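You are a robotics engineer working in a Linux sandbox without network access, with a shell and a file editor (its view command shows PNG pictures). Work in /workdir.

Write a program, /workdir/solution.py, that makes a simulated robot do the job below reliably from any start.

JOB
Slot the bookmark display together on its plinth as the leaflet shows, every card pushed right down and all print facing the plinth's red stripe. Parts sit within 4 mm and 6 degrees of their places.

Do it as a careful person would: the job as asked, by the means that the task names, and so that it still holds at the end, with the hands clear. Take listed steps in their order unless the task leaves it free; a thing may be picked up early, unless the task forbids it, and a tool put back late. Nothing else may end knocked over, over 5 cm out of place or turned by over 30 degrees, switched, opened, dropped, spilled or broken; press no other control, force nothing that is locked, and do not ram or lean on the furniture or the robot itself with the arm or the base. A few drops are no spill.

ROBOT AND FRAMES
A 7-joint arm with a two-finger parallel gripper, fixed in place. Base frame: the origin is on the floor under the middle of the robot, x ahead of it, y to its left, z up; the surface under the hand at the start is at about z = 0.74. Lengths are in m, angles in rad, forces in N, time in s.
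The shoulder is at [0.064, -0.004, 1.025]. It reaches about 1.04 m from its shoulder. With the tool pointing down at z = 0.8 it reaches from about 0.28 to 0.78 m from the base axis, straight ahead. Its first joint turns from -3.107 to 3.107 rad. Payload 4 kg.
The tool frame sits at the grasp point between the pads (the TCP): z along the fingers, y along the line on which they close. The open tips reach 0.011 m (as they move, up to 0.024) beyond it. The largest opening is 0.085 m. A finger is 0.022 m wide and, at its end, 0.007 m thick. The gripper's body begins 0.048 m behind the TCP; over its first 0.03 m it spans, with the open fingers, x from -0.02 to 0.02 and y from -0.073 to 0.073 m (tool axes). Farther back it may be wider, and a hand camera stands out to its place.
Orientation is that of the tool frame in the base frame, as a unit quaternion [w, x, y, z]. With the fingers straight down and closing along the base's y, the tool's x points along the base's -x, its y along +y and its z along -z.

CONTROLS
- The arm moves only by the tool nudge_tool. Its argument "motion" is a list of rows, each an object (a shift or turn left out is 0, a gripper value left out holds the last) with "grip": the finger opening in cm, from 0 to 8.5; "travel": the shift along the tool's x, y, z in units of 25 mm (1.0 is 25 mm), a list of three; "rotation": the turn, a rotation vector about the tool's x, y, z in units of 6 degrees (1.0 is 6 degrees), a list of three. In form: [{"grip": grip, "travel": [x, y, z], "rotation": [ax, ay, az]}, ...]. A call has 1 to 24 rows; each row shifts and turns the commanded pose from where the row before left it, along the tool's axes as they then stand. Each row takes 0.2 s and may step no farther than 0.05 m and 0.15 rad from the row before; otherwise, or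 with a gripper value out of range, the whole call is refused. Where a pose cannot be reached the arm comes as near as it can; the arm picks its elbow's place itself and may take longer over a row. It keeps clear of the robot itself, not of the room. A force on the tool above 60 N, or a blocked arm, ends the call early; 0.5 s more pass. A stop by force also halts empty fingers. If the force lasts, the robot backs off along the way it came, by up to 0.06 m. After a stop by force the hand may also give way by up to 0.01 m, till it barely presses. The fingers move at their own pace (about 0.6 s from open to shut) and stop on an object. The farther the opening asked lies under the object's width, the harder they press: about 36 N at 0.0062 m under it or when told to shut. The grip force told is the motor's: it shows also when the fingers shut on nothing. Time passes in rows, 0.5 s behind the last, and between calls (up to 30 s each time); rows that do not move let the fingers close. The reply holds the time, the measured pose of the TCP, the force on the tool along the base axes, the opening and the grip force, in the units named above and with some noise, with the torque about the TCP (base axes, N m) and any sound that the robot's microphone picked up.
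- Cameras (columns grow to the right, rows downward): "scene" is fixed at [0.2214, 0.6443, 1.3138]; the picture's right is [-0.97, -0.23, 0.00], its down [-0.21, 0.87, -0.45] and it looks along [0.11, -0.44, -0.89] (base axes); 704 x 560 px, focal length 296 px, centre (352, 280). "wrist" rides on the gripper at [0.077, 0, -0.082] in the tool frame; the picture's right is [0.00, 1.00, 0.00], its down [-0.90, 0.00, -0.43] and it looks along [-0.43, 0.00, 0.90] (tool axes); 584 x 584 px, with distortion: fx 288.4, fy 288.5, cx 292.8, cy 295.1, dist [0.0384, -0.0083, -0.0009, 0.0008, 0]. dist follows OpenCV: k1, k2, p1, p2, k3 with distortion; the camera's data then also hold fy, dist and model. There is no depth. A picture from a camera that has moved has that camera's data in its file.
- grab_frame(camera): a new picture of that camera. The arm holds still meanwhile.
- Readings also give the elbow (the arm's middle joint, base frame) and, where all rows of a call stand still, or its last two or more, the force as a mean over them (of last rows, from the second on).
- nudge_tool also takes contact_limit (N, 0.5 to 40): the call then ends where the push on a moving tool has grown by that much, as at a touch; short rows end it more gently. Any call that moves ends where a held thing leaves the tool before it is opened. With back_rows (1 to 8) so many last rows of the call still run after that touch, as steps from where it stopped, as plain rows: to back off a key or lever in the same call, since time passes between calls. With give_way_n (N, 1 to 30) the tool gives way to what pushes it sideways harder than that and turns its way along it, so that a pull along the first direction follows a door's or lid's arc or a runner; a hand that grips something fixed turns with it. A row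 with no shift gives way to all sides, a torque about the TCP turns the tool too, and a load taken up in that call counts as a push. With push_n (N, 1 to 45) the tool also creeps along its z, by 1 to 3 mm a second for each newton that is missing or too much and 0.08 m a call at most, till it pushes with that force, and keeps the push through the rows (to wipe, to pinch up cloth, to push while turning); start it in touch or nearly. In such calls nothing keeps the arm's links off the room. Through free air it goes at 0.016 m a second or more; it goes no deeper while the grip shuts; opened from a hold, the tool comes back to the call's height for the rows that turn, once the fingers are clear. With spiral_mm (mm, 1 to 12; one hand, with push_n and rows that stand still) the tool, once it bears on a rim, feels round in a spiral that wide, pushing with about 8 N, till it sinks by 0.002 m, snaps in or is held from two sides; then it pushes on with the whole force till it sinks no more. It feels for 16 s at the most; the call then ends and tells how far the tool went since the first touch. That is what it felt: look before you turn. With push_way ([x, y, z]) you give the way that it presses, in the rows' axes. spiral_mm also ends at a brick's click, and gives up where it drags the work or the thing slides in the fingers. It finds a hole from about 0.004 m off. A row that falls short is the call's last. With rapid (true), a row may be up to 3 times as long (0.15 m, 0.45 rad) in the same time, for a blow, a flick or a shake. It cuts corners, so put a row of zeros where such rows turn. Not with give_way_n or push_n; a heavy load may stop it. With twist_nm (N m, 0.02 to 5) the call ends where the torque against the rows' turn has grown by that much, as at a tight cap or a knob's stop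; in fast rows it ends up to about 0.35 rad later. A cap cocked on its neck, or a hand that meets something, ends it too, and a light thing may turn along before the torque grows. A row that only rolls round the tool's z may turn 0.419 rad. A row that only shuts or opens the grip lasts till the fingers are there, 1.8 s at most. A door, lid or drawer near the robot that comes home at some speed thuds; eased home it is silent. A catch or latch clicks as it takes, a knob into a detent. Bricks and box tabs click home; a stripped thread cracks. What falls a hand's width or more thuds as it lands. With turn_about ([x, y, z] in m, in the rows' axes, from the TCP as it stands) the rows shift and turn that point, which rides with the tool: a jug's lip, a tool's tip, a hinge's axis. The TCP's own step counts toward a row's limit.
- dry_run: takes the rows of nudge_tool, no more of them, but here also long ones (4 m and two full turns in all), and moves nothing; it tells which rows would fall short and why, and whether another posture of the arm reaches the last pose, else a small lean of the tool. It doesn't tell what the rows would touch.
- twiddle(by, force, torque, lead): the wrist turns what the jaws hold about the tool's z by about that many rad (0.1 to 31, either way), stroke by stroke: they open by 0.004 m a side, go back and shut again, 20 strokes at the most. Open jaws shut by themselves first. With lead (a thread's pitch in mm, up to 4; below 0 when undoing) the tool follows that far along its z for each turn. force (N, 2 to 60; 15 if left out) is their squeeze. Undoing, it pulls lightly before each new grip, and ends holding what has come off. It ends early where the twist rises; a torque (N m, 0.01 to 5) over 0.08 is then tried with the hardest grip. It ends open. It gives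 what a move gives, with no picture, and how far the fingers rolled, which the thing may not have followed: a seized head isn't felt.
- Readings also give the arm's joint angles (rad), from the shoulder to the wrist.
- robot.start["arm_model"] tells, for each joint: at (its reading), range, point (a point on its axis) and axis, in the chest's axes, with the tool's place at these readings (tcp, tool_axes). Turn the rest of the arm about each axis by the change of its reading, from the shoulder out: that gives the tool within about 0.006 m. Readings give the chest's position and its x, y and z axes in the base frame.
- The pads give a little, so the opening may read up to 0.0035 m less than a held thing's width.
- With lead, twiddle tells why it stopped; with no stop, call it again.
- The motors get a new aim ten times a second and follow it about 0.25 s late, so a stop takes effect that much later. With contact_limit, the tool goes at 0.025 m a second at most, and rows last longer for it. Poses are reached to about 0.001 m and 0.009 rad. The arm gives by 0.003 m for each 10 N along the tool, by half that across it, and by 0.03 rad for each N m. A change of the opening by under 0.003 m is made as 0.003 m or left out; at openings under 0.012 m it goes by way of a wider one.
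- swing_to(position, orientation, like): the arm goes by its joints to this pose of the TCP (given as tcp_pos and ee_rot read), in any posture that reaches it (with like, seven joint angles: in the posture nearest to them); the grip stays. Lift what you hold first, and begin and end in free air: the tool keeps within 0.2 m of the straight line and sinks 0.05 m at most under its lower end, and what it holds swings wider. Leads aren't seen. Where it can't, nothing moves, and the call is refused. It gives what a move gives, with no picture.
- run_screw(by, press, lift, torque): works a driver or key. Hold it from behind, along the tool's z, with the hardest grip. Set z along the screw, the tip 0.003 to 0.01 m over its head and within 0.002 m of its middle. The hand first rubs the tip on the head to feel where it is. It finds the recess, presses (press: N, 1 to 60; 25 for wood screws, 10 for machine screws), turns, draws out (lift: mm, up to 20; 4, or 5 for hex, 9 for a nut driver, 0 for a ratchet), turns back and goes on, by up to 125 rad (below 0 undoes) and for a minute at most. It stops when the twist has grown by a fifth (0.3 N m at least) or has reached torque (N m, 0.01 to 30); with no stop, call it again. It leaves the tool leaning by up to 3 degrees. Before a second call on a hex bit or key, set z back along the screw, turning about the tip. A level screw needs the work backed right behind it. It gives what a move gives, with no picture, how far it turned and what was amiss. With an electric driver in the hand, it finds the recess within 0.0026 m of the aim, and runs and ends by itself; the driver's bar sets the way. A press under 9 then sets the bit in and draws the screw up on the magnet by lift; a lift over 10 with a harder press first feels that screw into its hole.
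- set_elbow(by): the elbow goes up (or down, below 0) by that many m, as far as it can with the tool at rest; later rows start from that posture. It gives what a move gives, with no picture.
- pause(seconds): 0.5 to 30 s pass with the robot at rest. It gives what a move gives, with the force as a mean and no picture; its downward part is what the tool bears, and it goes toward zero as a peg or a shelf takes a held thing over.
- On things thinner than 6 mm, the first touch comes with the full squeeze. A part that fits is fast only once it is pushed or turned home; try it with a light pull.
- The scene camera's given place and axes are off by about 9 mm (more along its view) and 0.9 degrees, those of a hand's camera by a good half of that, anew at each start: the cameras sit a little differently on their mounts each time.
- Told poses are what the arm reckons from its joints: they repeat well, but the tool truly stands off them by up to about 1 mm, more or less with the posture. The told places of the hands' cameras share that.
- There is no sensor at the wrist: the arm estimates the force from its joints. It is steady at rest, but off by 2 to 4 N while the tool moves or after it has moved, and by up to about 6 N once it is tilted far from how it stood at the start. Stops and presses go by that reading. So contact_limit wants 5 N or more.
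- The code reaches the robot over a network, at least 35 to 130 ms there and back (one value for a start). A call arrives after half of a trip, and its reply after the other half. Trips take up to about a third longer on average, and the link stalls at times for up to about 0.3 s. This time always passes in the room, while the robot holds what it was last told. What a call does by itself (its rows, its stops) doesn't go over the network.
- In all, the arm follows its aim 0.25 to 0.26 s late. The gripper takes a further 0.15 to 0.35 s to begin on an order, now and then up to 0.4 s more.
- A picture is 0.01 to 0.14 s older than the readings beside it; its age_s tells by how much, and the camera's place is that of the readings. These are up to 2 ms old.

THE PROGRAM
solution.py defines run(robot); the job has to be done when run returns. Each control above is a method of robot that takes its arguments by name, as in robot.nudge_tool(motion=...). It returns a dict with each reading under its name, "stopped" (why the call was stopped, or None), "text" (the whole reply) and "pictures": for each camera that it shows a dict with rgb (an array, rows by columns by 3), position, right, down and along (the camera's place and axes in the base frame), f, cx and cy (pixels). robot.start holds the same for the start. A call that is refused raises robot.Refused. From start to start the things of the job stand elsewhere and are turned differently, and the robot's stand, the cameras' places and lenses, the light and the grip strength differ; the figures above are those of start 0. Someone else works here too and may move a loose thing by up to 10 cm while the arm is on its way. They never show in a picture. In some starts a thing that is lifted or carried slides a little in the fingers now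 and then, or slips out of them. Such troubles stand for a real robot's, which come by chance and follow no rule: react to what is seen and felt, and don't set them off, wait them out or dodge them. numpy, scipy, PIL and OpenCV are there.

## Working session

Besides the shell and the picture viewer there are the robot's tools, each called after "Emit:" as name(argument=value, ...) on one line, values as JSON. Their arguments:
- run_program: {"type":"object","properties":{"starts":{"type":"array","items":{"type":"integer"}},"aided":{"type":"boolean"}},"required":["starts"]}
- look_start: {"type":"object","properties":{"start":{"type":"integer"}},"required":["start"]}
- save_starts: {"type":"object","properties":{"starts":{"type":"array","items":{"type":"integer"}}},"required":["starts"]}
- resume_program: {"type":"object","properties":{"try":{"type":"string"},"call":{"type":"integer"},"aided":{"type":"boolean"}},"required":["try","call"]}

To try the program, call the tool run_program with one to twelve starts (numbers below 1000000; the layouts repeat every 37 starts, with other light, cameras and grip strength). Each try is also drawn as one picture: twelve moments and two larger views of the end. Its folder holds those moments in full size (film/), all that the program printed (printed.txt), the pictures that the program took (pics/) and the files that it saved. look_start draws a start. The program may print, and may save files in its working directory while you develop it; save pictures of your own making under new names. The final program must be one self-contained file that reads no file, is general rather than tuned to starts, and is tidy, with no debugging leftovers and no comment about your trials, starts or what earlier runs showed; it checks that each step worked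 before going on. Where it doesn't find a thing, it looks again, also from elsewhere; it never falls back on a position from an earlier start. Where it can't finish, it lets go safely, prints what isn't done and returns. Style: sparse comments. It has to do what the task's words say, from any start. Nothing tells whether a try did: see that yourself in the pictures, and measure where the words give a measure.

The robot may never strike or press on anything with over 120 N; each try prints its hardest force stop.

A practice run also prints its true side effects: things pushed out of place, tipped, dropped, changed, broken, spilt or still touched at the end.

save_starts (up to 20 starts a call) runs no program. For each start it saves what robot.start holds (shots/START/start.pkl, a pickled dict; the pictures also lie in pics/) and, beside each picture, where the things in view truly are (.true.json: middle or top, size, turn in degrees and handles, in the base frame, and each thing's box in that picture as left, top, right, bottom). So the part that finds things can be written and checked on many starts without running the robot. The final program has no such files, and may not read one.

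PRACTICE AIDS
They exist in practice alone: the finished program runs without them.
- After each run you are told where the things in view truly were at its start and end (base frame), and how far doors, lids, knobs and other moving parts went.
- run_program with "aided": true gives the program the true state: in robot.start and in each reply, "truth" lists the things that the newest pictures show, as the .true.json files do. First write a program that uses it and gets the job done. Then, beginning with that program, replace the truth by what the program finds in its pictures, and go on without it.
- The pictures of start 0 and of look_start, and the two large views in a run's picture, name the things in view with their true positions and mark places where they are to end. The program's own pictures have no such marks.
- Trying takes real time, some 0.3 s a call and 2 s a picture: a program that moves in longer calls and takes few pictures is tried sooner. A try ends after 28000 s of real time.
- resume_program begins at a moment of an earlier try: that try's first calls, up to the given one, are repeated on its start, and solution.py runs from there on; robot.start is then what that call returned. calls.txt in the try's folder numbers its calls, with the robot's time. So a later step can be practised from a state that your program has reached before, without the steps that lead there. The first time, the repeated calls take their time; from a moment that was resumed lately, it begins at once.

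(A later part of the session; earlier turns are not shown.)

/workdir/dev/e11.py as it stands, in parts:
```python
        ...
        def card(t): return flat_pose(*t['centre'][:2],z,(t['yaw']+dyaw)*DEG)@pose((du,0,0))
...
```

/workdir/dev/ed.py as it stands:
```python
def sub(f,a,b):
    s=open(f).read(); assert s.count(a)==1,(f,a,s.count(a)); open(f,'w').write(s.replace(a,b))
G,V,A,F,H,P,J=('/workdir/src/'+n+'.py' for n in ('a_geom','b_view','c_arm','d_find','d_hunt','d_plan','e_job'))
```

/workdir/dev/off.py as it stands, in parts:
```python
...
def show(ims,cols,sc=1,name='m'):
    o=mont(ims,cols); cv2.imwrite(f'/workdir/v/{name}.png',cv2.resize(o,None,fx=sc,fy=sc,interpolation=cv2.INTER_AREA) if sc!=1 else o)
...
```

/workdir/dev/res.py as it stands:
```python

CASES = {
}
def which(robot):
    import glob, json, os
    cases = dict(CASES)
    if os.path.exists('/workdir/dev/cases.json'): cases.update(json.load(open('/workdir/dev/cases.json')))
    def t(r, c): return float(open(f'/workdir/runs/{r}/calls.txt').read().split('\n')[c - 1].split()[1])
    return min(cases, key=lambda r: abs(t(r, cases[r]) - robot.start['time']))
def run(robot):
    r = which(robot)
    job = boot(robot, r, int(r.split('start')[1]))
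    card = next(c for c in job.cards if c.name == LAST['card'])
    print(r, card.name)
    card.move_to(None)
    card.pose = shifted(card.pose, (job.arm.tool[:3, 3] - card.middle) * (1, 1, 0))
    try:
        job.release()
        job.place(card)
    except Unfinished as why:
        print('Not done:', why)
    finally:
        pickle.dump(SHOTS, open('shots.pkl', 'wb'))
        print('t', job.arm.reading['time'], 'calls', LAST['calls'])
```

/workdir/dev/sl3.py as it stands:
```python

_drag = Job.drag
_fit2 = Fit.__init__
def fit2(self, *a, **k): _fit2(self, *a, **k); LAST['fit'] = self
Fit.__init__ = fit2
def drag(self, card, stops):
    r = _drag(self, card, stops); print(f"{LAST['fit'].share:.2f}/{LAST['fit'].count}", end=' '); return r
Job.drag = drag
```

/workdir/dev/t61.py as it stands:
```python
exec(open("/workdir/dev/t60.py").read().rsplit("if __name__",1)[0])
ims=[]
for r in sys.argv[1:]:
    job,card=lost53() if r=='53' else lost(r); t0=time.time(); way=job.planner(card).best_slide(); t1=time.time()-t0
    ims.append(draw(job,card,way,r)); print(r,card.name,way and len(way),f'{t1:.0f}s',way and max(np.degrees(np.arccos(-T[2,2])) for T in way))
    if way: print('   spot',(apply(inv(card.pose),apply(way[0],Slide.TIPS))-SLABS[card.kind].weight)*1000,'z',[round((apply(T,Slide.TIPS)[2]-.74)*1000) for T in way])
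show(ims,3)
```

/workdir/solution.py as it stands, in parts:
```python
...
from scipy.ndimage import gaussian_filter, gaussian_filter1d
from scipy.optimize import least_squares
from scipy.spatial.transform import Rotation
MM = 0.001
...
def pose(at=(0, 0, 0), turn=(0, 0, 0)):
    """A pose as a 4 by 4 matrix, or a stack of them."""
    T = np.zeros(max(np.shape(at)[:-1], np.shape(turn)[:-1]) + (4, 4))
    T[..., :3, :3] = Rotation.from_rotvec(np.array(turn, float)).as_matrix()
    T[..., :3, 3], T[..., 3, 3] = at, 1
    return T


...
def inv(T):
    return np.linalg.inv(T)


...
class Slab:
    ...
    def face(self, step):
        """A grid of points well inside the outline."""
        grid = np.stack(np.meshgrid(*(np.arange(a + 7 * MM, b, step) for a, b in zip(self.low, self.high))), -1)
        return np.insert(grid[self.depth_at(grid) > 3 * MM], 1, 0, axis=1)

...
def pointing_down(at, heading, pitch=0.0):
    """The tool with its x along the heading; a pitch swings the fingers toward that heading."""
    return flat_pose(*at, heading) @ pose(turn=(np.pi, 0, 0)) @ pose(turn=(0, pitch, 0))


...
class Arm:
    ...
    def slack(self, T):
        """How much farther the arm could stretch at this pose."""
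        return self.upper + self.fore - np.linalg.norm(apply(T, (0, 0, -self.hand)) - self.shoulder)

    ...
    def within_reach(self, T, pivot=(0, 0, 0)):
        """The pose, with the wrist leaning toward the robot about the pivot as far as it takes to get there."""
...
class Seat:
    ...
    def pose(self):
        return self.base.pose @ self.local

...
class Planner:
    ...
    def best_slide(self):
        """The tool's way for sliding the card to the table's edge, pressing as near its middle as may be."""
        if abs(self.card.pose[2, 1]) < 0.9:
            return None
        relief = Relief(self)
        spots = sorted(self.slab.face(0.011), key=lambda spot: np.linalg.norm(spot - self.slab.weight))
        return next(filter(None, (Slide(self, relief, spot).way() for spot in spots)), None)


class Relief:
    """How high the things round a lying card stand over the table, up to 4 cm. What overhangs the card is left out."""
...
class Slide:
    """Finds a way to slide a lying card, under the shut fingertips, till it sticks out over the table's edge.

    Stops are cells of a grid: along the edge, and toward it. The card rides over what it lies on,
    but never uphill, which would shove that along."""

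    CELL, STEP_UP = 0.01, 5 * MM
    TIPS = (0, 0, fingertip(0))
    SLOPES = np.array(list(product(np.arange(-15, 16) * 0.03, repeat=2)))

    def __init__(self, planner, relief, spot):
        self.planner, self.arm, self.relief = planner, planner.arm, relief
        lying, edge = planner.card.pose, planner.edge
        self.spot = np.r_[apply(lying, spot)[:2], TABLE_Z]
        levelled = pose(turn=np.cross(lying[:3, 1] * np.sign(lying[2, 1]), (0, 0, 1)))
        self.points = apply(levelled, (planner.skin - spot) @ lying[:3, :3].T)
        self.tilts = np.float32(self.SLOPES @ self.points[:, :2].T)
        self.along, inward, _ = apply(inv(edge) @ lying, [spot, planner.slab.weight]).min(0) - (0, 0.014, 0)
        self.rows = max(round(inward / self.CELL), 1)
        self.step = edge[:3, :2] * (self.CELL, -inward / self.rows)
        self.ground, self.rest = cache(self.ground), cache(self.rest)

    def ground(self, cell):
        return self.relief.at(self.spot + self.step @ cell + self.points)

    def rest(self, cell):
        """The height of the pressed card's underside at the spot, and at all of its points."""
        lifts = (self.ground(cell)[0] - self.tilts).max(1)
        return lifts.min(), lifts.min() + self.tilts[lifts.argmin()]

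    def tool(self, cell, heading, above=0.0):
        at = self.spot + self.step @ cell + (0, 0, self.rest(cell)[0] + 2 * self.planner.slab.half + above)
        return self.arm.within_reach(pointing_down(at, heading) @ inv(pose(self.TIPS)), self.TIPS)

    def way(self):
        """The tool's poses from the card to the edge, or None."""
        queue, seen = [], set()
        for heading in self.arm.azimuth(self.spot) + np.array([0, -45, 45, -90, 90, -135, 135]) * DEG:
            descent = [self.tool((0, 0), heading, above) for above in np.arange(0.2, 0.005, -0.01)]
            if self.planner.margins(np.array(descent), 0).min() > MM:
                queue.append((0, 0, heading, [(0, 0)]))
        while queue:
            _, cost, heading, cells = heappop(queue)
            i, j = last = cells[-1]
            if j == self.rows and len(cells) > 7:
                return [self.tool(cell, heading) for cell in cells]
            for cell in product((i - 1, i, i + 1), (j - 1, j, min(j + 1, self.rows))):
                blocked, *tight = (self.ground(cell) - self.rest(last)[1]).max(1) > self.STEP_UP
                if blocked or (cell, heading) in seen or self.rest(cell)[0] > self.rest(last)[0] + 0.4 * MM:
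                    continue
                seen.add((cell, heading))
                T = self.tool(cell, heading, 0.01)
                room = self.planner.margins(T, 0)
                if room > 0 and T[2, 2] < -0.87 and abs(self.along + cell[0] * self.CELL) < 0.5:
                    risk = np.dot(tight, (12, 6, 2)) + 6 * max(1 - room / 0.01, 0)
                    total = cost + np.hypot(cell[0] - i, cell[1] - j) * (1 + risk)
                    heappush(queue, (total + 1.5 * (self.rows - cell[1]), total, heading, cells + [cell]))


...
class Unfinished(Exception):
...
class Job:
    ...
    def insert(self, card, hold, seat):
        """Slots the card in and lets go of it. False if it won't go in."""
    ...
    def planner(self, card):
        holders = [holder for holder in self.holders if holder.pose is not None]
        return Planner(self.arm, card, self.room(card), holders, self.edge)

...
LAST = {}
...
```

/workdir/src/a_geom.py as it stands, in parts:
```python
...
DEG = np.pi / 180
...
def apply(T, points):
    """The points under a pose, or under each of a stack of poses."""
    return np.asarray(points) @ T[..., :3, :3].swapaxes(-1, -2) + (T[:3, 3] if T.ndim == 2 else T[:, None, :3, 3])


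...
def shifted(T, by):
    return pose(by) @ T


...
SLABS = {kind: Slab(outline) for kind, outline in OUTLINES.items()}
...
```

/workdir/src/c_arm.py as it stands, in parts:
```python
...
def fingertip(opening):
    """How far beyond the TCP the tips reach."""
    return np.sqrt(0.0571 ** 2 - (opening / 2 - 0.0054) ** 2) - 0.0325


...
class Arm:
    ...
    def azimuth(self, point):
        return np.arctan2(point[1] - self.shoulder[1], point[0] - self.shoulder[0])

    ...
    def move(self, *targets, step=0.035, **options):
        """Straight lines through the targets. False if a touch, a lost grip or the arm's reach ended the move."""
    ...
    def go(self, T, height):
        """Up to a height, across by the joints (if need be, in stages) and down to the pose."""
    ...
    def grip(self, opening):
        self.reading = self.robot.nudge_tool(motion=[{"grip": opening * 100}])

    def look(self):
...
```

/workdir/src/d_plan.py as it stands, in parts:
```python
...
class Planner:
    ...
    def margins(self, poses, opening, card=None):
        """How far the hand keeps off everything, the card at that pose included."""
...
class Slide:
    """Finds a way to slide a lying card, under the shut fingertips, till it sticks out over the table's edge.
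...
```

Emit:
resume_program(try="052_start13", call=182, aided=true)

```text
start 13: the program ran to its end; ended at 581 s after 116 calls; force stops 0; side effects: none; picture: runs/064_start13/film.png
truly, at the start (base frame, m): display plinth middle [0.373, 0.494, 0.746], turned -47.0 degrees; yellow tier card middle [0.548, 0.326, 0.781], turned -24.0 degrees; orange tier card middle [0.568, 0.37, 0.793], turned -24.0 degrees; red tier card middle [0.588, 0.414, 0.804], turned -24.0 degrees; header card middle [0.607, 0.458, 0.818], turned -24.0 degrees; side card middle [0.225, 0.564, 0.809], turned -69.0 degrees; side card middle [0.185, 0.667, 0.809], turned -69.0 degrees; divider card middle [0.196, 0.612, 0.813], turned -69.0 degrees; grooved card holder middle [0.578, 0.392, 0.753], turned -24.0 degrees; bookmark display leaflet middle [0.663, 0.644, 0.873], turned -48.0 degrees
truly, at the end (base frame, m): display plinth middle [0.373, 0.493, 0.746], turned -48.0 degrees; yellow tier card middle [0.338, 0.461, 0.787], turned -48.0 degrees; orange tier card middle [0.367, 0.487, 0.799], turned -48.0 degrees; red tier card middle [0.395, 0.513, 0.81], turned -48.0 degrees; header card middle [0.41, 0.526, 0.88], turned -48.0 degrees; side card middle [0.415, 0.447, 0.804], turned -47.0 degrees; side card middle [0.332, 0.539, 0.804], turned -48.0 degrees; divider card middle [0.367, 0.486, 0.819], turned -48.0 degrees; grooved card holder middle [0.576, 0.393, 0.753], turned -25.0 degrees; grooved card holder middle [0.205, 0.614, 0.753], turned 20.0 degrees; bookmark display leaflet middle [0.663, 0.644, 0.873], turned -48.0 degrees
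052_start13 header
  stop ['release'] None call 2
  seek header calls 2-22 70s base None true[-1.3 -0.6 -1.6] yaw -0.2 tilt 90/90
  plan cost 6.4 open 0.032 pitch -52 at [ 70.7  14.6 131.6] 5s
  refused swing_to ['stand', 'rescue'] it found no way there; nothing moved
  feel header
  no press header call 53
  feel header
  no press header call 67
  feel header
  no press header call 81
  stand header calls 32-90 101s base 1 
  rescue header calls 22-90 139s base 1 
t 580.7 calls 115
```

Emit:
resume_program(try="049_start8", call=85, aided=true)

```text
start 8: the program ran to its end; ended at 984 s after 296 calls; force stops 0; side effects: none; picture: runs/065_start8/film.png
truly, at the start (base frame, m): display plinth middle [0.372, 0.45, 0.746], turned -134.0 degrees; yellow tier card middle [0.532, 0.213, 0.781], turned -29.0 degrees; orange tier card middle [0.555, 0.255, 0.793], turned -29.0 degrees; red tier card middle [0.578, 0.297, 0.804], turned -29.0 degrees; header card middle [0.601, 0.339, 0.818], turned -29.0 degrees; side card middle [0.265, 0.567, 0.809], turned -51.0 degrees; side card middle [0.195, 0.652, 0.809], turned -51.0 degrees; divider card middle [0.222, 0.603, 0.813], turned -51.0 degrees
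truly, at the end (base frame, m): display plinth middle [0.372, 0.45, 0.746], turned -134.0 degrees; yellow tier card middle [0.572, 0.419, 0.745], turned -1.0 degrees; orange tier card middle [0.557, 0.255, 0.793], turned -31.0 degrees; red tier card middle [0.581, 0.296, 0.804], turned -31.0 degrees; header card middle [0.607, 0.337, 0.818], turned -30.0 degrees; side card middle [0.33, 0.406, 0.804], turned -134.0 degrees; side card middle [0.415, 0.495, 0.804], turned -134.0 degrees; divider card middle [0.222, 0.603, 0.813], turned -51.0 degrees; grooved card holder middle [0.569, 0.275, 0.753], turned -31.0 degrees; bookmark display leaflet middle [0.559, 0.684, 0.873], turned -35.0 degrees; grooved card holder middle [0.23, 0.609, 0.753], turned 39.0 degrees
 46-54 30s base None 
  seek yellow tier calls 54-69 36s base None true[-0.8  0.4 -0.2] yaw -0.4 tilt 95/95
  plan none 2s
0.30/194   slide yellow tier calls 69-77 31s base None 
  rescue yellow tier calls 69-77 31s base None 
  seek yellow tier calls 77-92 36s base None true[-1.   0.6 -0.7] yaw -0.2 tilt 95/95
  plan none 2s
0.34/187   slide yellow tier calls 92-100 31s base None 
  rescue yellow tier calls 92-100 31s base None 
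  seek yellow tier calls 100-115 36s base None true[-0.9  0.7 -0.4] yaw -0.1 tilt 95/95
  plan none 2s
0.08/210   slide yellow tier calls 115-123 30s base None 
  rescue yellow tier calls 115-123 30s base None 
  seek yellow tier calls 123-138 36s base None true[-0.7  0.3 -0.5] yaw -0.0 tilt 95/95
  plan none 2s
0.09/192   slide yellow tier calls 138-146 31s base None 
  rescue yellow tier calls 138-146 31s base None 
  seek yellow tier calls 146-161 36s base None true[-0.8  0.3 -0.6] yaw 0.1 tilt 95/95
  plan none 2s
0.08/192   slide yellow tier calls 161-169 31s base None 
  rescue yellow tier calls 161-169 31s base None 
  seek yellow tier calls 169-184 36s base None true[-0.8  0.1 -0.8] yaw 0.2 tilt 94/95
  plan none 2s
0.05/186   slide yellow tier calls 184-192 30s base None 
  rescue yellow tier calls 184-192 30s base None 
  seek yellow tier calls 192-207 36s base None true[-0.9  0.4  0.1] yaw 0.3 tilt 95/95
  plan none 2s
0.11/190   slide yellow tier calls 207-215 30s base None 
  rescue yellow tier calls 207-215 30s base None 
  seek yellow tier calls 215-230 36s base None true[-1.1  0.2 -0.2] yaw 0.2 tilt 95/95
  plan none 2s
0.08/205   slide yellow tier calls 230-238 30s base None 
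  rescue yellow tier calls 230-238 30s base None 
  refused swing_to ['look_round', 'seek'] it found no way there; nothing moved
  refused swing_to ['look_round', 'seek'] it found no way there; nothing moved
  seek yellow tier calls 238-257 40s base None true[-0.8  0.5  0.1] yaw 0.4 tilt 95/95
  plan none 2s
0.09/212   slide yellow tier calls 257-265 30s base None 
  rescue yellow tier calls 257-265 30s base None 
  refused swing_to ['look_round', 'seek'] it found no way there; nothing moved
  refused swing_to ['look_round', 'seek'] it found no way there; nothing moved
  seek yellow tier calls 265-284 40s base None true[-0.1  0.9 -0.4] yaw 0.3 tilt 95/95
  plan none 2s
0.08/191   slide yellow tier calls 284-292 29s base None 
  rescue yellow tier calls 284-292 29s base None 
Not done: the yellow tier could not be slotted in
t 984.2 calls 292
```

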